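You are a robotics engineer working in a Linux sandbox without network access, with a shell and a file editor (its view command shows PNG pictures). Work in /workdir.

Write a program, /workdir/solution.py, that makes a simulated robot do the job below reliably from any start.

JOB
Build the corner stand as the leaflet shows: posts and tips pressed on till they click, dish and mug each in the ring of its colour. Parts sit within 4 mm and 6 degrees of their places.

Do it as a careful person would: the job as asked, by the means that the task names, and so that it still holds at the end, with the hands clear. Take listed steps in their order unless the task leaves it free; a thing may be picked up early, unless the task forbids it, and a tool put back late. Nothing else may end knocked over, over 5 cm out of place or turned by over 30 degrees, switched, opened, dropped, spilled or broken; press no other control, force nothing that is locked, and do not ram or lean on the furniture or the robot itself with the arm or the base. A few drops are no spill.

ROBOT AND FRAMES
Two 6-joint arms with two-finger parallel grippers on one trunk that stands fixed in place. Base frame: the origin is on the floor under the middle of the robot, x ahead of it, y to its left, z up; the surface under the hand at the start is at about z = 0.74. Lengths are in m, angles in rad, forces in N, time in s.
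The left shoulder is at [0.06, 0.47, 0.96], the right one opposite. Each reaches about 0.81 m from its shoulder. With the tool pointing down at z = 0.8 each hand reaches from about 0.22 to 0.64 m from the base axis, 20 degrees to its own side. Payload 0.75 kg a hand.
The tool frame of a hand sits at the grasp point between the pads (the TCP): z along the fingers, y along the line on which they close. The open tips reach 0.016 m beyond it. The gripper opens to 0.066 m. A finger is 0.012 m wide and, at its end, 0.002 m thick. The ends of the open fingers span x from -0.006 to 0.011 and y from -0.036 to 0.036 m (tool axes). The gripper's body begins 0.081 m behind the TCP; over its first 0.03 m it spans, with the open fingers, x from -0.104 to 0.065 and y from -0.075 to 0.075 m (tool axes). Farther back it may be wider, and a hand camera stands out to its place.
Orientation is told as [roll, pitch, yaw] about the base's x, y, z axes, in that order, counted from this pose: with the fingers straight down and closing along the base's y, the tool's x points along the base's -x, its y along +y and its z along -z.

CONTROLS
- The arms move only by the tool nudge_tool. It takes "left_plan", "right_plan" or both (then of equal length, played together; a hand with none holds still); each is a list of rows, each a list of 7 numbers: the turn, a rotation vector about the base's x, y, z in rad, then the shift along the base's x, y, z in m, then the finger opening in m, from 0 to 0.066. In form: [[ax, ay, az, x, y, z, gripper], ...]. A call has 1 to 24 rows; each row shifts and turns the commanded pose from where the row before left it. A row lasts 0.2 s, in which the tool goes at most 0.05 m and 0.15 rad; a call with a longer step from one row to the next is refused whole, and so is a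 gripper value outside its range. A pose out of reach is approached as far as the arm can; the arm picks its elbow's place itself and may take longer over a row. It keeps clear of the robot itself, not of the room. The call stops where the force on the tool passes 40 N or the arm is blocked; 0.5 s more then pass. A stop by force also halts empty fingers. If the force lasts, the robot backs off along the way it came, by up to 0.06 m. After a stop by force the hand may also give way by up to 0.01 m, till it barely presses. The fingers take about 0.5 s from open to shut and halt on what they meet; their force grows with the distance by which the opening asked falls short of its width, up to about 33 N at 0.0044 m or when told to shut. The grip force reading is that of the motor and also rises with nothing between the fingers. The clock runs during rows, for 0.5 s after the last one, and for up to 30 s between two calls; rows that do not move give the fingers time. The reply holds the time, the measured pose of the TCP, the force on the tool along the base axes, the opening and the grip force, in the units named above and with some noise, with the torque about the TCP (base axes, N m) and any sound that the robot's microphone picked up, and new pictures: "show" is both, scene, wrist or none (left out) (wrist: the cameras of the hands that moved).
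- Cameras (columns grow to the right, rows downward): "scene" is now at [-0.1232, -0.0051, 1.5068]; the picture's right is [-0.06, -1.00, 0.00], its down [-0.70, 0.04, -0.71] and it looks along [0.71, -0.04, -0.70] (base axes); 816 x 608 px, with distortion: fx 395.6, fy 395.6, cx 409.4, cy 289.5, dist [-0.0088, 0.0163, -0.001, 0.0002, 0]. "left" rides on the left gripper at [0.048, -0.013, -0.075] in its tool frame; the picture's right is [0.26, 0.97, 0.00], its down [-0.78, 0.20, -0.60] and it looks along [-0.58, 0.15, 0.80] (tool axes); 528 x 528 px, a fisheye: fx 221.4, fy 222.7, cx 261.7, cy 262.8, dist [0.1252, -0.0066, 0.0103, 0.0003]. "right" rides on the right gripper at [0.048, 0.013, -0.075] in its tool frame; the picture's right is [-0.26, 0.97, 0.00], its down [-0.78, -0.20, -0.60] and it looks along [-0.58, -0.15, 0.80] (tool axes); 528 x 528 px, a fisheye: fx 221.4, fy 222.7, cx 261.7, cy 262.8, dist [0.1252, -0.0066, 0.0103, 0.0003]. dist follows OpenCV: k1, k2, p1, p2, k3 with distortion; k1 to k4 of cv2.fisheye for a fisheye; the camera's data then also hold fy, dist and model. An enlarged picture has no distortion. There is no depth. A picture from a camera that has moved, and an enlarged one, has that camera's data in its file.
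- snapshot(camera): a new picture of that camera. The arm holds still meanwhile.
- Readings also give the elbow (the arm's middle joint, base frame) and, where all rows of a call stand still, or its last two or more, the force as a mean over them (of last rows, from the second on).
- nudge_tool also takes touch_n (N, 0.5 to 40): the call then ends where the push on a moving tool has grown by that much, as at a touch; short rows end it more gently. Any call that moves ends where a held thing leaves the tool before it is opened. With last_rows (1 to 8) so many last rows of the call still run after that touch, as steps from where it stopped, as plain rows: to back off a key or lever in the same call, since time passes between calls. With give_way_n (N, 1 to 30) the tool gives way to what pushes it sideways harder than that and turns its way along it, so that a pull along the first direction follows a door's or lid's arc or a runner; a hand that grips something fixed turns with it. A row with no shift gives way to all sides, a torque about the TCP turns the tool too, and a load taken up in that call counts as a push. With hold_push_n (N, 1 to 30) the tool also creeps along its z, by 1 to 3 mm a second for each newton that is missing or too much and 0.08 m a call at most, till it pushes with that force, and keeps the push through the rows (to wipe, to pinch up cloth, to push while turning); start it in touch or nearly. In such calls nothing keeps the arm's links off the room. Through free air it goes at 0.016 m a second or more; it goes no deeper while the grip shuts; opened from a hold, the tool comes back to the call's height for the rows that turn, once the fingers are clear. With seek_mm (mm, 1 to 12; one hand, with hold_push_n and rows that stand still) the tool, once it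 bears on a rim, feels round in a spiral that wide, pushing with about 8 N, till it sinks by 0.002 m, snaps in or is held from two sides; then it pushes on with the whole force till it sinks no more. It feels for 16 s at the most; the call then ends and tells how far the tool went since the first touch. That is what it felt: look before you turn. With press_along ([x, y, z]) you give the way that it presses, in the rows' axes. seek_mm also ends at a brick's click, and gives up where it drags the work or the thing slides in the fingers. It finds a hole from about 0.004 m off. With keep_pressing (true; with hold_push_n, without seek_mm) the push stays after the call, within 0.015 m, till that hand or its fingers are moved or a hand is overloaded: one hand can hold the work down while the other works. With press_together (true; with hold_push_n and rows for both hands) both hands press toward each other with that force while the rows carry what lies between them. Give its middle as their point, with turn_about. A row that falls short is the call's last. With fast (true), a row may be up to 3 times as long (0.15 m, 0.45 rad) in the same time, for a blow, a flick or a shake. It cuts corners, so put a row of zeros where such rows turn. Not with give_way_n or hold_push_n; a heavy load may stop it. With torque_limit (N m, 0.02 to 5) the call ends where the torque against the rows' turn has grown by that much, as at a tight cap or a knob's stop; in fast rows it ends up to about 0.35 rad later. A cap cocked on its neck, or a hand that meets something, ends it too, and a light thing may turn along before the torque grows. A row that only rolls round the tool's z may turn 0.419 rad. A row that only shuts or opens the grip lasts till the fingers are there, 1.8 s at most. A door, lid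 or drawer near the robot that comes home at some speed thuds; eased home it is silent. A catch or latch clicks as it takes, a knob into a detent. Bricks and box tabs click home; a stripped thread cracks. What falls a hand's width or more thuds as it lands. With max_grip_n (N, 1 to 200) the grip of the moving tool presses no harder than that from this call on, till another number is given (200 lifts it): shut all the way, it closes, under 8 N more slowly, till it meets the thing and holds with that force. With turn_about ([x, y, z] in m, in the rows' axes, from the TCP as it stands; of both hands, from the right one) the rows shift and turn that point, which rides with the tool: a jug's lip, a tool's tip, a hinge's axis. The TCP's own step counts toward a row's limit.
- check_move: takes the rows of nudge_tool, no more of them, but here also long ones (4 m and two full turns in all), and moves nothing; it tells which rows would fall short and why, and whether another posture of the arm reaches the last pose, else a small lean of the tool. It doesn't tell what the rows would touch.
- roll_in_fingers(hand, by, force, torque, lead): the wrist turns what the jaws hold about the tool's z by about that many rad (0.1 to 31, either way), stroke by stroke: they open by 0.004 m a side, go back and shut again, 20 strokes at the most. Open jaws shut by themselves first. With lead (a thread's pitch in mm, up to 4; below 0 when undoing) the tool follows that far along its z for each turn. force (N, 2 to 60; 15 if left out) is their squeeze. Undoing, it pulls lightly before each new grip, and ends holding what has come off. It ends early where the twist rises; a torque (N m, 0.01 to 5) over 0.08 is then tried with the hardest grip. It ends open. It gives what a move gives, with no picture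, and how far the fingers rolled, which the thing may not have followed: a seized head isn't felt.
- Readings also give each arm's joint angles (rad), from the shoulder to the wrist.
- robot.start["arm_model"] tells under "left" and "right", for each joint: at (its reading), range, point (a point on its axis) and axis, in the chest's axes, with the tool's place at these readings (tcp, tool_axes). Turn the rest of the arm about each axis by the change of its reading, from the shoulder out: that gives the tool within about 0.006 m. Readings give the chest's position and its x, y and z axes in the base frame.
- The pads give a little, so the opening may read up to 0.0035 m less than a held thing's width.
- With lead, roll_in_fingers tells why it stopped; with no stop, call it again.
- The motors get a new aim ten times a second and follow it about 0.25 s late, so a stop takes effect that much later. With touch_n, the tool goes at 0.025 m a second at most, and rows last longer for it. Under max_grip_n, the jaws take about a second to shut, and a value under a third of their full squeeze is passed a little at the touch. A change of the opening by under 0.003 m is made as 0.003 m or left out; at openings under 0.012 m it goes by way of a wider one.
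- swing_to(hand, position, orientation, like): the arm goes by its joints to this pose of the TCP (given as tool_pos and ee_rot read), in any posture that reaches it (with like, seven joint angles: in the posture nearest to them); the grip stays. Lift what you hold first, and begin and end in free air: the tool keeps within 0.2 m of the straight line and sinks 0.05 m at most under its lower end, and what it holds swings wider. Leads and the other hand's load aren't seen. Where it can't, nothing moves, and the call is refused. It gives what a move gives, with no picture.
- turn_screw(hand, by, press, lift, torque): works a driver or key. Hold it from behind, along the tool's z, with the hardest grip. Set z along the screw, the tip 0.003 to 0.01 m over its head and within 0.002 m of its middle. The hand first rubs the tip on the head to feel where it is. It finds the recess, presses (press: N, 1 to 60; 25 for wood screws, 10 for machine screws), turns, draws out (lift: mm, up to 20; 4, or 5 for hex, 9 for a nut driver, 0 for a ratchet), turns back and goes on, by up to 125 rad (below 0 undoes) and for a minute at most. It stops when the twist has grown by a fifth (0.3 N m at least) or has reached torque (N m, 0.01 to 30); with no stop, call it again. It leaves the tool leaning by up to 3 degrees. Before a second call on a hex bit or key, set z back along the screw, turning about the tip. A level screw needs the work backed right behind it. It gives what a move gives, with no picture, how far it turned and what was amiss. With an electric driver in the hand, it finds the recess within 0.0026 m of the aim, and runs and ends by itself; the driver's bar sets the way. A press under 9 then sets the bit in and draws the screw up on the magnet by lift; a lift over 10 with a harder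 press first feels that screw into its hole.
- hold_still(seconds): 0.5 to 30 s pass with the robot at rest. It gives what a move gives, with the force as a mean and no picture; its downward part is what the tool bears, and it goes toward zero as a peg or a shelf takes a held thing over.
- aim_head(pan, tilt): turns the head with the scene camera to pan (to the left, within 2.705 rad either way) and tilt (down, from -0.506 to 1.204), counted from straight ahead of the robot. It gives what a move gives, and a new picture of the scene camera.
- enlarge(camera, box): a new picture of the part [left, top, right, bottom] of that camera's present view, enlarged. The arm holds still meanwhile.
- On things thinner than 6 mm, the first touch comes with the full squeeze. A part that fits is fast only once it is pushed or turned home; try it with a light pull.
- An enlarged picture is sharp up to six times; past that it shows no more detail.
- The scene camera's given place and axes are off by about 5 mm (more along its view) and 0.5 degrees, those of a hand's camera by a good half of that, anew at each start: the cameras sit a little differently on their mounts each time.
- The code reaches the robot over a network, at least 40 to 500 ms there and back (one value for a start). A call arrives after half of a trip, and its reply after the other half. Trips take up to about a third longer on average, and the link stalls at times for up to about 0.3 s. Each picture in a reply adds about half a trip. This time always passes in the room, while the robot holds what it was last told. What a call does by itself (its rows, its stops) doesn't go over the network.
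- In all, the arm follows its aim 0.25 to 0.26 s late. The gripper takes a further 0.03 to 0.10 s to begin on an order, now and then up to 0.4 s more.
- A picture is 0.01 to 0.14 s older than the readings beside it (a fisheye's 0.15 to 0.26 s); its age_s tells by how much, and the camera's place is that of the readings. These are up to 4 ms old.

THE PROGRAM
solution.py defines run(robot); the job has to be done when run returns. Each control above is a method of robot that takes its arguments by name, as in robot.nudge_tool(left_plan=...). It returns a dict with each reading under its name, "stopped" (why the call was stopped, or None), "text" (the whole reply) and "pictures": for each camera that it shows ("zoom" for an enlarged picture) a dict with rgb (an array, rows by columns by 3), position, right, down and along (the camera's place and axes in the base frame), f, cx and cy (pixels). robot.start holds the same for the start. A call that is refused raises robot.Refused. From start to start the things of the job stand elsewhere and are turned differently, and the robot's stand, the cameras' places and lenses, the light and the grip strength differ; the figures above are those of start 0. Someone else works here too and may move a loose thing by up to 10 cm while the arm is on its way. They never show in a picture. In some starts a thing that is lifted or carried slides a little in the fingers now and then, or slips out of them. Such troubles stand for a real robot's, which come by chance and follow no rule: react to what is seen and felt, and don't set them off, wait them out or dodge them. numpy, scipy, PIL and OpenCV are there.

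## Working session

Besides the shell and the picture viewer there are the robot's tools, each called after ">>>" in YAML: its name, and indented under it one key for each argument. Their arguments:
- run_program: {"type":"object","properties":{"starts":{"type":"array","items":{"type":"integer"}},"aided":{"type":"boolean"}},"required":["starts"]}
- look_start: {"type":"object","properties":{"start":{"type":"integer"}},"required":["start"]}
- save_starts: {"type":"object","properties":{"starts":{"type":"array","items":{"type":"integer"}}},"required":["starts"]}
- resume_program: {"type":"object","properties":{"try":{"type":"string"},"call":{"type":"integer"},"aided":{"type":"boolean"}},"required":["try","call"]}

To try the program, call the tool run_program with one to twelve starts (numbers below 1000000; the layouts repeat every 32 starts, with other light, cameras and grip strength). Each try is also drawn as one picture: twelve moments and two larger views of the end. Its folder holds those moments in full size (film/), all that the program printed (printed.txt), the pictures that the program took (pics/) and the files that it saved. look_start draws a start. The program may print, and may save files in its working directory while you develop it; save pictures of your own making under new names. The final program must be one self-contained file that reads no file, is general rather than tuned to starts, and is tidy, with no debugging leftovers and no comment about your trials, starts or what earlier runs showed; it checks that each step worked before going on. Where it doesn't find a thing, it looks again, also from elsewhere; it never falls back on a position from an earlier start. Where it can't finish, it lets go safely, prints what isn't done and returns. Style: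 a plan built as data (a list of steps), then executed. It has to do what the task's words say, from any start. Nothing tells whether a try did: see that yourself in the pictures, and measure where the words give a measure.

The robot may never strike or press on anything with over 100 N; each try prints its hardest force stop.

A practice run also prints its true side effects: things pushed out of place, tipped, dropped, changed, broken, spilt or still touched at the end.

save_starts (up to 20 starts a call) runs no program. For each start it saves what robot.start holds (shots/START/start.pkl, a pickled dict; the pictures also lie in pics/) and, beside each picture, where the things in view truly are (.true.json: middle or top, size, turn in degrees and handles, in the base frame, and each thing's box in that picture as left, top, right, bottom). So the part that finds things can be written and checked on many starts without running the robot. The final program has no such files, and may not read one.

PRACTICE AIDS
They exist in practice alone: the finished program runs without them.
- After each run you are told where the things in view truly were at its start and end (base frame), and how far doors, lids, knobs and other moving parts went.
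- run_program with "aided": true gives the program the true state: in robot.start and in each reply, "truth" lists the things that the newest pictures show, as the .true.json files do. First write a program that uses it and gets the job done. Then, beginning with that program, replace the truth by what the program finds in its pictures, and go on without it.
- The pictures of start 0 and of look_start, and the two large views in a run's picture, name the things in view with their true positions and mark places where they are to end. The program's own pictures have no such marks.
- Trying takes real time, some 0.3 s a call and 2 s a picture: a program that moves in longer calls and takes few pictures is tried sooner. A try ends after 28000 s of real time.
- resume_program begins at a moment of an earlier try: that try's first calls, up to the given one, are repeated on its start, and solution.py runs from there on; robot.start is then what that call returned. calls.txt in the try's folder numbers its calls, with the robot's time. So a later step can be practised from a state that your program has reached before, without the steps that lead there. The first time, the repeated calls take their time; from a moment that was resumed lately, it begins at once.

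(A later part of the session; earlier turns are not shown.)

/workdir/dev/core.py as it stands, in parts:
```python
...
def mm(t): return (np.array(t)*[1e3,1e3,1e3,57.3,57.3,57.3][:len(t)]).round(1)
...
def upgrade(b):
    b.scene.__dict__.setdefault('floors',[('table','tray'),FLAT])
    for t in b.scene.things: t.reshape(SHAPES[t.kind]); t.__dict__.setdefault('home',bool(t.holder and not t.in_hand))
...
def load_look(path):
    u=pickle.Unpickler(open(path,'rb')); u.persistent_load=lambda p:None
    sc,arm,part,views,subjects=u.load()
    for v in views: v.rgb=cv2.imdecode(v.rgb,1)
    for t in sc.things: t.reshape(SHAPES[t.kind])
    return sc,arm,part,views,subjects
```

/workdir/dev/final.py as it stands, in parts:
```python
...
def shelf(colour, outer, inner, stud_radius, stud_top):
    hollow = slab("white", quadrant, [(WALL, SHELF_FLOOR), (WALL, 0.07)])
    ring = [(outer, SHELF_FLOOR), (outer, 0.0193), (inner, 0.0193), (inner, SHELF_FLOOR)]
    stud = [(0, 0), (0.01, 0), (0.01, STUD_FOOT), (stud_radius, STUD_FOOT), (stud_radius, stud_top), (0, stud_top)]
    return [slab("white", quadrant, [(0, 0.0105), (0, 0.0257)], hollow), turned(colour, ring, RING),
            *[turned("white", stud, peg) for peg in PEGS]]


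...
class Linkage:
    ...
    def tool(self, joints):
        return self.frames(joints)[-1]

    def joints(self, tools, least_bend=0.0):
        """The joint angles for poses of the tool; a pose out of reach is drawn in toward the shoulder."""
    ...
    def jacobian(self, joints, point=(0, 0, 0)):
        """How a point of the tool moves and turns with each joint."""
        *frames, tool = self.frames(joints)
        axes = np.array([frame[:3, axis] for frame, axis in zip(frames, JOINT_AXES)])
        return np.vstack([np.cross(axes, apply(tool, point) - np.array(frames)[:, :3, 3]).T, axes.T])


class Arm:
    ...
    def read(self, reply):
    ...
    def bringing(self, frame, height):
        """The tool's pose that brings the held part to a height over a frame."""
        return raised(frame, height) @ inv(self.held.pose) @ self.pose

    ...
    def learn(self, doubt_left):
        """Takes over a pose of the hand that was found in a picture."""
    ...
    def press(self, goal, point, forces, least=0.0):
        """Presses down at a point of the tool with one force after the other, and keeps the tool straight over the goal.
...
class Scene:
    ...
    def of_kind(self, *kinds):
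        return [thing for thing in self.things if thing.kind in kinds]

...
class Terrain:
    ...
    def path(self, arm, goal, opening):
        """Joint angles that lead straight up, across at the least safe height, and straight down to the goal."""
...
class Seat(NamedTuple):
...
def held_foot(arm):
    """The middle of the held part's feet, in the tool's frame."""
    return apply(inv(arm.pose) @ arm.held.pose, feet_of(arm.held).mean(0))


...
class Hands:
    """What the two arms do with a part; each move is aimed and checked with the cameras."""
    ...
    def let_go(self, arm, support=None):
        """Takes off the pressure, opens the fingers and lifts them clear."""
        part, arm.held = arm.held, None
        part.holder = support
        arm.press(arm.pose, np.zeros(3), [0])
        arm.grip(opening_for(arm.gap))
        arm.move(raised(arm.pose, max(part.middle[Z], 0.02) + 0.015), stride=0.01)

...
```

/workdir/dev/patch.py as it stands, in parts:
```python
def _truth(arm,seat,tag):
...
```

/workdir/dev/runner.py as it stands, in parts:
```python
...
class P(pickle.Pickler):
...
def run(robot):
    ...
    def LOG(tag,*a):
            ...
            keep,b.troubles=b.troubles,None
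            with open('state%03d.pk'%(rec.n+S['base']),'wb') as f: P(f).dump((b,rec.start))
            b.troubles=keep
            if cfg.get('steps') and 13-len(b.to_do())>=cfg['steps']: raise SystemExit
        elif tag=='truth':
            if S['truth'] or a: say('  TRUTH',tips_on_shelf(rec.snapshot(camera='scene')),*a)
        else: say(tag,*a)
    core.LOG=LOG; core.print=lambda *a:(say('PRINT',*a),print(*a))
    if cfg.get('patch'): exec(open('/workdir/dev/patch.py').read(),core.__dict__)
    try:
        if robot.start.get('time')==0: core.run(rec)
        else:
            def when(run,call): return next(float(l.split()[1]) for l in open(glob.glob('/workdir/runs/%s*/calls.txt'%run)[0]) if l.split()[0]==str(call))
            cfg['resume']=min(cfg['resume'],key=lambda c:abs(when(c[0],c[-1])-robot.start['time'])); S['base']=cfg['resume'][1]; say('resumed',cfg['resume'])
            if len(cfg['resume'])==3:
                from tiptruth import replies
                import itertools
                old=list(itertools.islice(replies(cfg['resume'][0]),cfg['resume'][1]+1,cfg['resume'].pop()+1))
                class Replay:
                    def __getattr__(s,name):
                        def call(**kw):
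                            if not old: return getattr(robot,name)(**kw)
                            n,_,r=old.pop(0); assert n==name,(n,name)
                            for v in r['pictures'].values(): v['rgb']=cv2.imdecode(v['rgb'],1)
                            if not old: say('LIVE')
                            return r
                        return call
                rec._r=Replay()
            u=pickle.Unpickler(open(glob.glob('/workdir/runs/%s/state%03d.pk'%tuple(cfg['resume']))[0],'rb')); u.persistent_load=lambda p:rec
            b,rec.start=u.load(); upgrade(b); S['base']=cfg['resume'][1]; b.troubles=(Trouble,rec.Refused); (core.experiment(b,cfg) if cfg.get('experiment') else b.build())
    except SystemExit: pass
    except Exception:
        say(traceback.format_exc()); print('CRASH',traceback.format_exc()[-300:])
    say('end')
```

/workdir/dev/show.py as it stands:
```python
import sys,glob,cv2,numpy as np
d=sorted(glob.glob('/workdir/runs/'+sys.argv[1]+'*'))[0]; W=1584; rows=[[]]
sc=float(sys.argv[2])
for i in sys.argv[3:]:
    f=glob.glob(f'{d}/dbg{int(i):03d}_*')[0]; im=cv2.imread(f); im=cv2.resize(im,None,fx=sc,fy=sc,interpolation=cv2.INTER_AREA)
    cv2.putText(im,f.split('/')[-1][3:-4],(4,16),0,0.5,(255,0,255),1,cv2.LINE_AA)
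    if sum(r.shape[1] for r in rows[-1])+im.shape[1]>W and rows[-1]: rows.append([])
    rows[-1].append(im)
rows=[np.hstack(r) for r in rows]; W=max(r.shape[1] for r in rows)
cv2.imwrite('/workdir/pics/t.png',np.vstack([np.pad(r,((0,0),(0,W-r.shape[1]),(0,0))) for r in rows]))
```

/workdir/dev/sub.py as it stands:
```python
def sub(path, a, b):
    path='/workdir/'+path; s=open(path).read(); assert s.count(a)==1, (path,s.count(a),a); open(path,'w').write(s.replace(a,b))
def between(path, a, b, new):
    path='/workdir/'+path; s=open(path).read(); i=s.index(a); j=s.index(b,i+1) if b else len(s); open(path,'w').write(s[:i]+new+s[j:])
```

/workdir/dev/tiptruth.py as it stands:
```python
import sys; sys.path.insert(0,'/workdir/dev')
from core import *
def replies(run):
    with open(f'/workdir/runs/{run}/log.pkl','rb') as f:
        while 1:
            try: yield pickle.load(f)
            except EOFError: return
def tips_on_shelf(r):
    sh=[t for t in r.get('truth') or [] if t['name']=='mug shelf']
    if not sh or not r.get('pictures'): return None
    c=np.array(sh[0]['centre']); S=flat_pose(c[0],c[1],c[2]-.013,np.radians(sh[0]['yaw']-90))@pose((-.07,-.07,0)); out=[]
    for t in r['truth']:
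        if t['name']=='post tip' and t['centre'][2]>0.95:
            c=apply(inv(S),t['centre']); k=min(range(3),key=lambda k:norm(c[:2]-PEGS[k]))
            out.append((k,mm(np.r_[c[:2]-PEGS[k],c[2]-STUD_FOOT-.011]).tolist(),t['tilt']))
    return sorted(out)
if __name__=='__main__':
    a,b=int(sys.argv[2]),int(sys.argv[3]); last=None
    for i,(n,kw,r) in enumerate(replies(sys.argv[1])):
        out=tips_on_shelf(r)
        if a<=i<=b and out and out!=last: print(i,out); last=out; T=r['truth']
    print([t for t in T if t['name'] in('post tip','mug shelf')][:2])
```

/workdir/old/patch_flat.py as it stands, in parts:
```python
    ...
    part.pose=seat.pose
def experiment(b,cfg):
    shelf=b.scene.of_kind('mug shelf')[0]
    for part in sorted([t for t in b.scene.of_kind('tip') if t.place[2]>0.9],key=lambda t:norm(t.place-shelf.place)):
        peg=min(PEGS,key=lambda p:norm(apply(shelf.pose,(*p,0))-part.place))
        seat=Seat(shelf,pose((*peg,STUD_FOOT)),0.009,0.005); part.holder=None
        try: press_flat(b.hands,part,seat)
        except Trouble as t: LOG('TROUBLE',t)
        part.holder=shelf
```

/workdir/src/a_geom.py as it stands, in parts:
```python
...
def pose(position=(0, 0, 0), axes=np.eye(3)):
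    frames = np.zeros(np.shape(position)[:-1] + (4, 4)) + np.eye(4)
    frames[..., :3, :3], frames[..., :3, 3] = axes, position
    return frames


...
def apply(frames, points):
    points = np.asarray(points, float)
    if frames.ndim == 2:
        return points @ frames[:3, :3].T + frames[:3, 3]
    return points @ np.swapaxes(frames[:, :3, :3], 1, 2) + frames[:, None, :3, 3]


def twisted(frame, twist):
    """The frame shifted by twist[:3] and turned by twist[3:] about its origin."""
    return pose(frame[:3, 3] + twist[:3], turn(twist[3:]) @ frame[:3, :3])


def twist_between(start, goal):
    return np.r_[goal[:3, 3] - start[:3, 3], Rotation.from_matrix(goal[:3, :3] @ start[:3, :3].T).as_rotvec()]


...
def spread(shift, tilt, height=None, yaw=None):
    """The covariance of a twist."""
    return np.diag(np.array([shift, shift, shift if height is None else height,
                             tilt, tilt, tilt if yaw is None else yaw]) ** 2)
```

```bash
cd /workdir && python - <<'E'
import sys; sys.path.insert(0,'dev')
from sub import *
between('dev/runner.py',"            if len(cfg['resume'])==3:","            u=pickle.Unpickler","")
sub('dev/runner.py',"% tuple","%tuple") if 0 else None
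sub('dev/runner.py',"%tuple(cfg['resume']))[0]","%tuple(cfg['resume'][:2]))[0]")
sub('dev/runner.py',"upgrade(b); S['base']=cfg['resume'][1];","upgrade(b); S['base']=cfg['resume'][-1]; cfg['rec']=rec; cfg['now']=robot.start;")
s=open('dev/patch.py').read(); t=s[:s.index('_pig=')]
open('dev/patch.py','w').write(t+'''
def experiment(b,cfg):
    from tiptruth import replies
    rec=cfg['rec']; sc,arm,part,_,_=load_look('/workdir/runs/032_start30/look101.pk'); sc.robot=rec
    for a in sc.arms: a.robot=rec
    arm.learn(spread(0.0005,0.003)); self=Hands(sc); T=arm.linkage.tool(arm.aim)
    for n,kw,r in itertools.islice(replies('032_start30'),695,704):
        for row in kw.get('left_plan',[]): T=twisted(T,np.roll(row[:6],3))
        if n=='nudge_tool': arm.read(r)
    arm.aim=arm.linkage.joints(T); arm.slack=np.clip(-arm.linkage.jacobian(arm.joints)[Z]/0.05,-1,1)
    seat=Seat(sc.of_kind('mug shelf')[0],pose((*PEGS[2],STUD_FOOT)),0.009,0.005)
    LOG('state0',mm(twist_between(seat.pose,part.pose)[:5]),arm.aim-arm.joints-arm.sag)
    def look(tag):
        _truth(arm,seat,tag)
        try: self.scene.look(arm,part,seat.support)
        except Trouble as t: LOG('   trouble',t)
        LOG('   seen',mm(twist_between(seat.pose,part.pose)[:5]))
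    look('8')
    for f in (10.5,13,15.5):
        goal, foot = arm.bringing(seat.pose, 0), held_foot(arm)
        arm.press(pose(apply(arm.pose, foot) - apply(goal, foot)) @ goal, foot, [f]); look(str(f))
        if arm.clicked: break
    self.let_go(arm,seat.support); _truth(arm,seat,'free')
''')
E
echo '{"dump":1,"patch":1,"experiment":1,"resume":[["032_start30",668,703]]}' > dev/cfg.json
cd /tmp/tt && python - <<'E'
import sys; sys.path.insert(0,'/workdir/dev')
import runner
class R:
    Refused=ValueError; start={'time':1320.6}
    def __getattr__(s,n): raise SystemExit
runner.run(R())
print(open('dev.log').read()[-900:])
E
```

```text
668    0 resumed ['032_start30', 668, 703]
703    0 state0 [-0.  -0.2  6.5 -0.2 -0.2] [ 0.0007  0.0284  0.0039  0.019   0.0166 -0.0066]
703    0 end
```

>>> resume_program:
  try: "032_start30"
  call: 703
  aided: true

```text
start 30: the program ran to its end; ended at 1329 s after 5 calls; force stops 0; side effects: cc tip is still touched; picture: runs/034_start30/film.png
truly, at the start (base frame, m): marble stand base middle [0.483, 0.147, 0.756], turned -96.0 degrees; soap shelf middle [0.398, 0.355, 0.759], turned -94.0 degrees; mug shelf middle [0.568, 0.344, 0.758], turned -94.0 degrees; round soap dish middle [0.593, -0.084, 0.757], turned -173.0 degrees; tooth mug middle [0.613, -0.153, 0.782], turned -90.0 degrees; bamboo post middle [0.53, -0.055, 0.792], turned -90.0 degrees; bamboo post middle [0.53, -0.11, 0.792], turned -90.0 degrees; bamboo post middle [0.53, -0.165, 0.792], turned -90.0 degrees; bamboo post middle [0.465, -0.055, 0.792], turned -90.0 degrees; bamboo post middle [0.465, -0.11, 0.792], turned -90.0 degrees; bamboo post middle [0.465, -0.165, 0.792], turned -90.0 degrees; post tip middle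 [0.357, -0.062, 0.756], turned 95.0 degrees; post tip middle [0.545, 0.009, 0.751], turned -166.0 degrees; post tip middle [0.485, 0.016, 0.749], turned 170.0 degrees; black post tray middle [0.495, -0.11, 0.747], turned -90.0 degrees; black shelf tray middle [0.483, 0.35, 0.745], turned -94.0 degrees
truly, at the end (base frame, m): marble stand base middle [0.484, 0.147, 0.756], turned -97.0 degrees; soap shelf middle [0.483, 0.148, 0.86], turned -97.0 degrees; mug shelf middle [0.483, 0.149, 0.96], turned -97.0 degrees; round soap dish middle [0.489, 0.154, 0.871], turned 129.0 degrees; tooth mug middle [0.35, 0.038, 0.777], turned -60.0 degrees; bamboo post middle [0.533, 0.088, 0.807], turned -130.0 degrees; bamboo post middle [0.545, 0.197, 0.909], turned -82.0 degrees; bamboo post middle [0.532, 0.089, 0.909], turned -139.0 degrees; bamboo post middle [0.546, 0.196, 0.807], turned -130.0 degrees; bamboo post middle [0.438, 0.209, 0.807], turned -173.0 degrees; bamboo post middle [0.437, 0.21, 0.909], turned 176.0 degrees; post tip middle [0.446, 0.188, 0.973], turned -72.0 degrees; post tip middle [0.545, 0.198, 0.975], turned -156.0 degrees; post tip middle [0.532, 0.09, 0.976], turned 115.0 degrees; black shelf tray middle [0.483, 0.35, 0.745], turned -94.0 degrees; corner stand leaflet middle [0.778, 0.216, 0.873], turned -91.0 degrees
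CRASH                                                            ~~~~~~~~~~~~~~~^^^^^^^
  File "<string>", line 30, in experiment
  File "src/e_arm.py", line 224, in press
  File "src/e_arm.py", line 156, in play
core.Trouble: the left arm stopped: left hand out of reach, approached as far as the arm can
```

```bash
cd /workdir && head -12 runs/034_start30/dev.log | cut -c1-200; python dev/show.py 034_start30 1.0 1; python - <<'E'
import sys; sys.path.insert(0,'/workdir/dev')
from tiptruth import *
for n,kw,r in replies('034_start30'):
    print(n,{k:np.round(v,4).tolist() for k,v in kw.items() if 'plan' in k},r['left_tool_pos'],r['left_joint angles'],r['left_ft_force'],tips_on_shelf(r))
E
```

```text
668    0 resumed ['032_start30', 668, 703]
703    0 state0 [-0.  -0.2  6.5 -0.2 -0.2] [ 0.0007  0.0284  0.0039  0.019   0.0166 -0.0066]
704    2   T 8 true [ 0.4 -0.3  6. ] 3 shelf 0.96 0 est [-0.  -0.2  6.5 -0.2 -0.2] F [ 0.3 -0.7 11.2]
707   11   look#1 q [0.86 0.72] hand [ 0.3  0.2  0.  -0.   0.1  0.1]  inhand [-0.3 -0.1  0.3  0.3 -1.6 -0.3] err [ 1.  -0.3  0.6] tilt 3
707   11    seen [-0.1  0.1  6.6 -1.4  1.5]
708   26 Traceback (most recent call last):
  File "/workdir/dev/runner.py", line 70, in run
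    b,rec.start=u.load(); upgrade(b); S['base']=cfg['resume'][-1]; cfg['rec']=rec; cfg['now']=robot.start; b.troubles=(Trouble,rec.Refused); (core.experiment(b,cfg) if cfg.get('experiment') else b.bui
                                                                                                                                              ~~~~~~~~~~~~~~~^^^^^^^
  File "<string>", line 30, in experiment
  File "src/e_arm.py", line 224, in press
  File "src/e_arm.py", line 156, in play
start {} [0.4328, 0.2135, 0.9944] [0.419, 0.033, 0.0, 1.908, 0.646, 0.756, -1.031] [0.9, -0.1, 11.1] NoneTraceback (most recent call last):
  File "<stdin>", line 4, in <module>
KeyError: 'left_tool_pos'
```

```bash
cd /workdir && python - <<'E'
import sys; sys.path.insert(0,'/workdir/dev')
from tiptruth import *
for n,kw,r in replies('034_start30'):
    if 'left_tool_pos' in r: print(n,{k:np.round(v,4).tolist() for k,v in kw.items() if 'plan' in k},r['left_tool_pos'],r['left_joint angles'],r['left_ft_force'],r['left_finger_gap'],r['time'],[k for k in r if 'reach' in k], r.get('heard'))
import itertools
for n,kw,r in itertools.islice(replies('032_start30'),699,708):
    if 'left_tool_pos' in r: print(n,len(kw['left_plan']),np.round(np.sum(kw['left_plan'],0)[:6],4),kw['left_plan'][0][6],r['left_tool_pos'],r['left_ft_force'],r['left_finger_gap'],r['left_gripper_force'])
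E
```

```text
start {} [0.4328, 0.2135, 0.9944] [0.419, 0.033, 0.0, 1.908, 0.646, 0.756, -1.031] [0.9, -0.1, 11.1] 0.0177 1320.6 [] None
nudge_tool {'left_plan': [[0.0, 0.0, 0.0, 0.0, 0.0, 0.0, 0.0]]} [0.4328, 0.2135, 0.9944] [0.419, 0.033, 0.0, 1.908, 0.646, 0.756, -1.031] [0.6, 0.0, 11.0] 0.0177 1322.3 [] None
nudge_tool {'left_plan': [[0.0209, -0.0022, -0.1213, 0.0037, -0.0077, 0.0016, 0.0], [0.0209, -0.0022, -0.1213, 0.0037, -0.0077, 0.0016, 0.0], [0.0209, -0.0022, -0.1213, 0.0037, -0.0077, 0.0016, 0.0], [0.0209, -0.0022, -0.1213, 0.0037, -0.0077, 0.0016, 0.0], [0.0209, -0.0022, -0.1213, 0.0037, -0.0077, 0.0016, 0.0], [0.0209, -0.0022, -0.1213, 0.0037, -0.0077, 0.0016, 0.0], [0.007, 0.0074, -0.117, 0.0006, 0.0002, -0.0006, 0.0], [0.007, 0.0074, -0.117, 0.0006, 0.0002, -0.0006, 0.0], [0.007, 0.0074, -0.117, 0.0006, 0.0002, -0.0006, 0.0], [0.007, 0.0074, -0.117, 0.0006, 0.0002, -0.0006, 0.0], [0.007, 0.0074, -0.117, 0.0006, 0.0002, -0.0006, 0.0], [0.007, 0.0074, -0.117, 0.0006, 0.0002, -0.0006, 0.0], [-0.0029, 0.0337, -0.1243, -0.0027, 0.0071, -0.0012, 0.0], [-0.0029, 0.0337, -0.1243, -0.0027, 0.0071, -0.0012, 0.0], [-0.0029, 0.0337, -0.1243, -0.0027, 0.0071, -0.0012, 0.0], [-0.0029, 0.0337, -0.1243, -0.0027, 0.0071, -0.0012, 0.0], [-0.0029, 0.0337, -0.1243, -0.0027, 0.0071, -0.0012, 0.0]]} [0.4468, 0.187, 0.9827] [0.485, 0.888, 0.0, 0.541, 0.44, 2.185, -2.143] [-5.5, 2.3, 0.1] 0.0177 1329.1 ['left hand out of reach, approached as far as the arm can'] None
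nudge_tool 4 [ 0.0044  0.0131 -0.0008  0.0007 -0.0016 -0.0171] 0.0 [0.4335, 0.2136, 0.9955] [0.8, 0.9, 5.4] 0.0177 32.7
nudge_tool 3 [ 0.0026  0.0003 -0.0015 -0.0008  0.0012  0.0001] 0.0 [0.4334, 0.2136, 0.9952] [0.8, 0.5, 6.4] 0.0177 33.2
nudge_tool 3 [ 0.0112  0.0149 -0.0035 -0.0002  0.0002 -0.0022] 0.0 [0.433, 0.2144, 0.9947] [0.1, -0.5, 6.3] 0.0177 33.4
nudge_tool 3 [ 0.0083  0.0076 -0.0053 -0.0005  0.0002 -0.0037] 0.0 [0.4333, 0.2136, 0.9945] [-0.6, 0.1, 8.3] 0.0177 33.1
nudge_tool 3 [ 0.0069  0.0051 -0.0051 -0.0007  0.0006 -0.0034] 0.0 [0.4332, 0.2136, 0.9943] [0.3, -0.7, 11.2] 0.0177 33.3
nudge_tool 3 [-0.03   -0.0394  0.0124  0.0029 -0.0021  0.0172] 0.0 [0.4332, 0.214, 0.9944] [0.7, -0.6, 1.1] 0.0177 33.1
nudge_tool 1 [0. 0. 0. 0. 0. 0.] 0.0377 [0.4331, 0.2132, 0.9949] [2.6, -0.5, 0.3] 0.0377 0.1
nudge_tool 6 [-0.0095 -0.0102  0.0014  0.0003 -0.0003  0.0421] 0.0377 [0.4329, 0.2137, 1.0273] [0.1, 0.0, -1.9] 0.0377 0.1
nudge_tool 18 [-0.2803  1.2752  0.0469  0.0055 -0.0081 -0.0256] 0.0 [0.4392, 0.204, 1.0172] [0.6, -1.0, 1.6] 0.0 25.5
```

```bash
cd /workdir
echo '{"dump":1}' > dev/cfg.json
awk '$1<=125' runs/032_start31/dev.log | grep -v "ways\|found\|camera" | cut -c1-165 | sed -n '5,50p'; for s in 13 22; do bash dev/brief.sh 032_start$s | grep -B1 -A1 "\*\*" | cut -c1-200; done
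```

```text
 36  288 ROUTE tip(aside) on the x right cost 13.9 lean 0.03 w20 [ 0.438 -0.042  0.749] [ 0.87 -0.35  0.71 -0.01  1.16  2.53]
 41  302   look#5 q [0.91 0.68] hand [-2.3  0.8 -0.1 -1.  -0.5 -0.2]  part [ 5.1 -0.5 -0. ] err [ 0.4 -0.7  0.5] tilt 87
 45  312   look#6 q [0.88 0.81] hand [ 0.2  0.1 -0.1  0.  -0.1 -0. ]  part [ 0.2 -0.1  0. ] err [ 0.3 -0.7  0.5] tilt 87
 47  316   grasp miss [ 0.4  0.5 -0.4  0.1  0.1  0.1]
 49  325  deliver stop [ 0.322 -0.221  0.755] gap 17.8 [ 0.79 -0.95  1.9   0.04  0.59  1.22]
 53  341   look#7 q [0.91 0.93] hand [ 0.5 -0.4 -0.8 -0.3  0.1 -0. ]  inhand [-0.4 -0.1  0.2  0.   1.7  0.1] err [ 1.6 -1.1 -0.7] tilt 86
 57  349   look#8 q [0.98 0.93] hand [ 0.4  0.3 -0.8 -0.   0.   0. ]  inhand [ 0.1  0.  -0.  -0.   1.2  0.1] err [ 1.5 -1.1 -0.7] tilt 88
 60  357   press 0 [ 0.1  0.1  0.1 -0.1 -0.3 -0.2] F [0.4 0.2 1.6]
 62  366 ROUTE post on the x right cost 2.6 lean 0.80 w18 [ 0.481 -0.21   0.745] [ 0.26 -0.67  1.36  0.89  1.09 -2.17]
 66  379   look#9 q [0.85 0.85] hand [-0.5  0.9  1.3 -0.2  0.1  0. ]  part [ 0.3 -0.3 -0. ] err [ 0.9  0.5 -0. ] tilt 0
 69  384   look#10 q [0.8  0.82] hand [-0.1 -0.5 -0.6  0.   0.  -0.1]  part [-0.1  0.2  0. ] err [0.9 0.5 0. ] tilt 0
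 74  390   grasp miss [ 0.5 -0.5 -1.  -0.   0.3  0.1]
 76  396  deliver seat [0.496 0.103 0.76 ] gap 16.5 [ 0.87 -0.34  0.66  0.43  0.47 -0.65]
 80  408   look#11 q [0.91 0.87] hand [-1.1  0.2 -0.6  0.1 -0.1 -0.1]  inhand [-0.6  0.8 -1.  -0.5 -0.   0.5] err [-1.2 -0.3  1.1] tilt 1
 84  416   look#12 q [0.93 0.93] hand [ 0.2 -0.1 -0.3  0.1  0.   0. ]  inhand [-0.  -0.1 -0.1  0.1 -0.  -0.1] err [-0.8  0.1  1.4] tilt 1
 88  424   look#13 q [0.94 0.91] hand [-0.   0.1 -0.2  0.1  0.  -0. ]  inhand [-0.   0.   0.1 -0.  -0.2  0. ] err [-0.2  0.5  0.5] tilt 0
 90  429   hover [ 0.  -0.6 14.1  0.2 -0.   0.1]
 92  433   press 1.5 [ 0.2  0.4 -0.2  0.2  0.  -0.1] F [-0.5 -1.3  6.2]
 95  439   look#14 q [0.93 0.95] hand [ 0.1 -0.1 -0.2 -0.1 -0.  -0. ]  inhand [-0.  -0.1 -0.   0.1  0.1 -0.1] err [-0.5  0.5  0.9] tilt 0
 95  439   down [ 0.2  0.1  1.9  0.2 -0.2 -0.2]
 96  442   press 3.0 [-1.  -1.3 -0.  -0.4  0.2  0.2] F [-0.5 -1.8  4.6]
 97  444   press 5.5 [-0.3 -0.  -0.5  0.1 -0.1 -0.2] F [-0.6  0.5  9.7]
 98  446   press 8.0 [-0.1  0.3 -0.4 -0.2  0.1 -0.1] F [-3.  -2.7 10.9]
 99  448   press 10.5 [-0.   0.5 -0.5  0.1  0.1  0.1] F [-2.5 -1.9 14.5]
100  449   press 13.0 [-0.1  0.4 -0.7  0.1  0.   0. ] F [ 1.9  3.  15.2]
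101  451    heard snap
101  451   press 15.5 [-0.3 -0.4 -1.7 -0.   0.1  0.1] F [ 2.   3.1 17.5]
102  453   press 0 [-0.2 -0.6  0.4 -0.3 -0.  -0.1] F [-3.9 -4.6 -0.4]
104  459 ROUTE post on the x right cost 0.5 lean 0.30 w18 [ 0.48  -0.155  0.745] [ 0.66 -0.8   1.41 -0.04  0.62  0.04]
107  467   look#15 q [0.89 0.92] hand [-0.   0.4  0.2 -0.   0.1  0.1]  part [ 0.3 -0.1 -0. ] err [ 2.5 -1.   0. ] tilt 0
110  472   look#16 q [0.89 0.9 ] hand [ 0.  -0.4 -0.   0.   0.1 -0. ]  part [ 0.2 -0.   0. ] err [ 2.6 -1.8  0. ] tilt 0
115  479   grasp miss [-0.1 -0.6 -1.9  0.2 -0.5 -0.1]
117  484  deliver seat [0.453 0.003 0.76 ] gap 16.5 [ 0.89 -0.54  0.86 -0.01  0.89 -0.07]
121  495   look#17 q [0.92 0.85] hand [ 0.3 -0.2 -0.5  0.   0.1 -0.2]  inhand [-0.5  0.1 -0.2 -0.  -0.4  0. ] err [0.8 0.6 0.2] tilt 0
125  503   look#18 q [0.92 0.85] hand [-0.1  0.2  0.1 -0.1  0.1 -0.1]  inhand [-0.1  0.1 -0.1 -0.  -0.1  0. ] err [ 0.3 -0.2  0.9] tilt 0
468 t1278 #68 tip r c1.8 l0.60 | seat | d(1.5,6.3) | PUSH l1.18 | d(1.0,5.3) | snap@12.0 | d(0.6,0.5)  minq 0.71/0.52 n7
529 t1434 #75 tip r c4.8 l0.80 | **538 #77 PRINT Trouble: the tip is another way round  minq 0.78/0.42 n2
**548 #77 PRINT Trouble: no arm can take a tip to its seat
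559 t1541 #77 tip r c5.1 l0.80 | stop  minq 0.39/0.64 n4
586 t1608 #81 tip l c0.6 l0.00 | seat | d(0.3,6.4) | PUSH l1.18 | d(1.7,3.4) | snap@12.0 | d(2.2,-1.5)  minq 0.77/0.67 n7
644 t1778 #88 mug r c1.2 l0.80 | seat | d(0.9,2.1) | d(0.9,0.5) | **701 #95 PRINT The stand is built.  minq 0.71/0.48 n7
**701 #95 end
464 t1386 #68 tip l c2.3 l0.70 | seat | d(1.1,7.1) | PUSH r1.18 | d(0.1,4.2) | snap@16.0 | d(0.5,-0.5)  minq 0.47/0.63 n7
525 t1574 #75 tip r c2.7 l0.90 | **529 #76 PRINT Trouble: the right camera does not show the things near it where expected  minq 0.32/-0.02 n1
541 t1636 #76 tip r c4.4 l0.47 | seat | **562 #79 PRINT Trouble: the tip is another way round  minq 0.85/0.51 n3
stop | **576 #80 PRINT Trouble: the tip is another way round  minq 0.75/0.73 n1
seat | d(0.9,7.8) | PUSH l1.18 | d(1.0,5.9) | snap@20.0 | d(2.8,-1.2)  minq 0.79/0.70 n5
632 t1949 #85 mug r c1.6 l0.85 | seat | d(0.0,0.6) | d(0.6,0.4) | **693 #92 PRINT The stand is built.  minq 0.64/0.55 n7
**693 #92 end
```

```bash
cd /workdir && bash dev/brief.sh 032_start31 | tail -12 | cut -c1-170; grep -n -B3 "out of reach" runs/032_start31/dev.log | cut -c1-170 | head -20; awk '$1>=529 && $1<=570' runs/032_start13/dev.log | cut -c1-175; awk '$1>=525 && $1<=590' runs/032_start22/dev.log | cut -c1-175
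```

```text
304 t885 #46 post r c0.6 l0.40 | seat | d(0.5,1.4) | PUSH r1.18 | d(0.4,1.1) | snap@20.0 | d(0.3,-0.1)  minq 0.85/0.77 n8
371 t1032 #54 post r c1.6 l0.80 | seat | d(0.4,1.6) | snap@13.0  minq 0.80/0.80 n6
416 t1132 #60 mug shelf l c0.2 l0.10 | seat | d(0.8,1.) | d(1.1,0.3)  minq 0.90/0.89 n7
457 t1223 #67 tip l c1.5 l0.50 | seat | d(1.8,6.1) | PUSH l1.18 | d(0.4,2.6) | snap@6 | d(0.4,-0.3)  minq 0.79/0.47 n7
514 t1353 #74 tip r c1.7 l0.60 | seat | d(1.8,7.2) | PUSH r1.18 | d(0.1,4.1) | snap@12.0 | d(0.2,0.2)  minq 0.83/0.67 n7
577 t1488 #81 tip r c4.2 l0.67 | **583 #82 PRINT Trouble: the right arm stopped: right hand out of reach, approached as far as the arm can  minq 0.94/0.68 n1
593 t1519 #82 tip r c5.2 l0.67 | **599 #83 PRINT Trouble: the right arm stopped: right hand out of reach, approached as far as the arm can  minq 0.95/0.75 n1
608 t1548 #83 tip r c6.0 l0.67 | **614 #84 PRINT Trouble: the right arm stopped: right hand out of reach, approached as far as the arm can  minq 0.95/0.78 n1
623 t1576 #84 tip r c6.6 l0.77 | **625 #84 PRINT Trouble: the right arm stopped: right hand out of reach, approached as far as the arm can
634 t1598 #84 tip r c7.0 l0.67 | seat | d(0.4,6.1) | snap@5.5 | PUSH l1.18 | d(0.0,0.4)  minq 0.81/0.64 n7
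697 t1768 #91 mug r c1.2 l0.80 | seat | d(0.3,3.) | d(1.0,0.6) | **758 #98 PRINT The stand is built.  minq 0.65/0.49 n7
**758 #98 end
268-577 1488 ROUTE tip on the x right cost 4.2 lean 0.67 w20 [ 0.322 -0.22   0.755] [ 1.2  -0.83  1.93 -0.97  0.81 -0.68]
269-582 1500 ways [0.68 0.42 0.24 0.22 0.44 0.38 0.57 0.58 0.58 0.21 0.32 0.17 0.26 0.33]
270-582 1501   look#82 q [0.94 0.68] hand [ 0.3 -0.7  0.  -0.  -0.4 -0.1]  part [-0.2 -2.6 -0. ] err [ 2.1 -0.8  0.5] tilt 84
271:583 1503 PRINT Trouble: the right arm stopped: right hand out of reach, approached as far as the arm can
272-593 1519 ROUTE tip on the x right cost 5.2 lean 0.67 w20 [ 0.321 -0.225  0.755] [ 1.2  -0.84  1.95 -0.98  0.8  -0.66]
273-598 1532 ways [0.75 0.48 0.36 0.22 0.42 0.32 0.67 0.66 0.66 0.32 0.22 0.09 0.32 0.36]
274-598 1532   look#83 q [0.95 0.75] hand [-0.3 -1.5 -0.5 -0.  -0.3 -0.2]  part [-0.4  0.8 -0. ] err [ 1.9 -0.3  0.5] tilt 84
275:599 1534 PRINT Trouble: the right arm stopped: right hand out of reach, approached as far as the arm can
276-608 1548 ROUTE tip on the x right cost 6.0 lean 0.67 w20 [ 0.321 -0.225  0.755] [ 1.2  -0.84  1.95 -0.99  0.8  -0.67]
277-613 1559 ways [0.79 0.48 0.4  0.25 0.4  0.23 0.66 0.69 0.71 0.29 0.23 0.15 0.23 0.4 ]
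278-613 1560   look#84 q [0.95 0.78] hand [-0.3 -1.6 -0.3 -0.1 -0.4 -0.2]  part [-0.7  0.6  0. ] err [ 1.9 -0.7  0.5] tilt 84
279:614 1561 PRINT Trouble: the right arm stopped: right hand out of reach, approached as far as the arm can
280-623 1576 ROUTE tip on the x right cost 6.6 lean 0.77 w20 [ 0.321 -0.225  0.755] [ 1.24 -0.79  1.93 -1.04  0.89 -0.58]
281:625 1584 PRINT Trouble: the right arm stopped: right hand out of reach, approached as far as the arm can
529 1433   look#75 q [0.76 0.57] hand [-0.2 -0.1 -0.3 -0.4  0.  -0.1]  part [0.1 0.4 0.5] err [2.2 0.8 0.5] tilt 0
529 1433   down [ 0.1  0.6  0.5 -0.2  0.5 -1. ]
529 1434 ROUTE tip on the x right cost 4.8 lean 0.80 w20 [ 0.418 -0.089  0.74 ] [ 0.5  -0.44  1.13  0.97  1.16 -2.15]
535 1449 ways [0.82 0.72 0.33 0.29 0.24 0.43 0.44 0.25 0.38 0.32 0.36 0.51 0.55 0.3 ]
535 1449   look#76 q [0.87 0.82] hand [-0.3 -1.3 -0.8  0.2 -0.   0.2]  part [ 0.3 -1.2  0. ] err [ 1.5 -2.  -0. ] tilt 0
538 1454 ways [0.3  0.17 0.12 0.11 0.12 0.2  0.1  0.29 0.06 0.25 0.21 0.2  0.25 0.3 ]
538 1455   look#77 q [0.78 0.42] hand [ 0.1 -0.7 -0.3  0.1  0.   0. ]  part [-6.5  9.6  9.5] err [ 4.1  1.3 -1.5] tilt 0
538 1455 PRINT Trouble: the tip is another way round
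548 1469 recheck tip q0.38 share0.99
548 1488 PRINT Trouble: no arm can take a tip to its seat
559 1540 found tip 0.54 [ 0.418 -0.092  0.751] axis [ 0. -0.  1.] [-2.1  1.   0. ]
559 1541 ROUTE tip on the x right cost 5.1 lean 0.80 w20 [ 0.418 -0.092  0.74 ] [ 0.52 -0.61  1.5   1.33  0.76 -2.17]
563 1556 ways [0.84 0.74 0.32 0.27 0.41 0.44 0.34 0.24 0.28 0.32 0.55 0.47 0.47 0.3 ]
563 1557   look#78 q [0.88 0.85] hand [-0.6 -2.7 -0.9  0.1  0.1  0.3]  part [-0.5 -0.2  0. ] err [ 1.3 -1.6 -0. ] tilt 0
566 1562 ways [0.6  0.47 0.23 0.2  0.35 0.31 0.13 0.29 0.26 0.15 0.26 0.26 0.21 0.25]
566 1563   look#79 q [0.83 0.64] hand [ 0.1 -1.7 -0.6  0.3 -0.1  0.1]  part [-0.1 -1.8 -0. ] err [ 1.4 -2.7 -0. ] tilt 0
569 1567   grasp miss [ 0.7  0.4 -1.3 -0.1 -0.3 -0.5]
525 1573   look#75 q [0.87 0.76] hand [ 0.1 -0.   0.1  0.   0.   0.1]  part [ 1.   0.7 -0.5] err [ 3.6  1.2 -0.5] tilt 0
525 1573   down [ 0.3  0.4 -0.5 -0.1  0.9  0.4]
525 1574 ROUTE tip on the x right cost 2.7 lean 0.90 w20 [ 0.361 -0.204  0.745] [ 0.49 -0.33  0.92  0.45  1.75 -2.67]
529 1585 ways [-0.   -0.1  -0.1  -0.1  -0.1  -0.11 -0.11 -0.11 -0.11 -0.1  -0.1  -0.11 -0.1  -0.1 ]
529 1585   look#76 q [ 0.32 -0.02] hand [ 2.2 -0.5 -2.1 -0.4 -0.7 -0.1]  part [-0.1 -2.2 -0. ] err [-83.2 -33.1   1. ] tilt 87
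529 1585 PRINT Trouble: the right camera does not show the things near it where expected
539 1604 recheck tip q0.00 share0.99
541 1636 found tip 0.80 [ 0.446 -0.174  0.755] axis [1.  0.1 0. ] [-14.1  -0.7  -0.5]
541 1636 ROUTE tip on the x right cost 4.4 lean 0.47 w20 [ 0.435 -0.174  0.755] [ 0.54 -0.25  0.57  0.23  1.65  0.46]
546 1651 ways [0.68 0.32 0.58 0.6  0.23 0.22 0.14 0.53 0.53 0.47 0.16 0.19 0.14 0.47]
546 1651   look#77 q [0.85 0.73] hand [-0.8 -1.  -1.7 -0.4 -0.2  0.3]  part [0.3 1.2 0. ] err [ 2.5  2.3 -0.5] tilt 87
550 1658 ways [0.72 0.28 0.62 0.63 0.23 0.24 0.11 0.45 0.54 0.4  0.16 0.14 0.19 0.34]
550 1659   look#78 q [0.87 0.75] hand [-0.3 -0.5 -0.5 -0.2 -0.2  0. ]  part [ 0.1 -0.3  0. ] err [ 2.4  1.  -0.5] tilt 87
555 1666   grasp miss [-0.3  0.2 -0.   0.   0.2  0.1]
557 1670  deliver seat [0.361 0.138 0.964] gap 17.7 [ 1.26 -0.71  0.97 -1.11  0.6   1.37]
562 1686 ways [ 0.4  -0.01 -0.1   0.41]
562 1688   look#79 q [0.86 0.51] hand [-0.5 -0.8 -0.8 -0.2 -0.   0. ]  inhand [-14.7   2.2   5.1  -0.4 -88.6   0.5] err [-1.8  2.1  0.3] tilt 6
562 1688 PRINT Trouble: the tip is another way round
571 1724  deliver stop [ 0.268 -0.098  0.745] gap 17.7 [ 1.09 -0.48  1.02 -0.09  1.45 -0.18]
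576 1748 ways [0.37 0.58 0.14 0.44]
576 1748   look#80 q [0.75 0.73] hand [-1.2 -0.9 -1.3  0.1 -0.1  0.1]  inhand [14.1 -2.8 -5.4  3.9 84.5 -0.5] err [ 1.9 -0.5  0.5] tilt 86
576 1748 PRINT Trouble: the tip is another way round
585 1774  deliver seat [0.361 0.138 0.964] gap 17.7 [ 0.97 -0.73  0.97  0.92  0.52 -1.03]
590 1797   look#81 q [0.81 0.75] hand [-0.8 -1.  -0.4 -0.1  0.1  0. ]  inhand [-1.1 -0.8  2.1 -0.1 -0.3 -2. ] err [1.8 1.5 0.9] tilt 2
```

```bash
cd /workdir && python dev/show.py 032_start13 0.6 76 77 78 79 && cp pics/t.png pics/a.png && python dev/show.py 032_start22 0.6 76 77 78 79 80 81 && python - <<'E'
import cv2,numpy as np
a,b=cv2.imread('/workdir/pics/a.png'),cv2.imread('/workdir/pics/t.png'); w=max(a.shape[1],b.shape[1])
pad=lambda i:np.pad(i,((0,0),(0,w-i.shape[1]),(0,0)))
cv2.imwrite('/workdir/pics/t.png',np.vstack([pad(a),pad(b)]))
E
```

```text
(no output)
```

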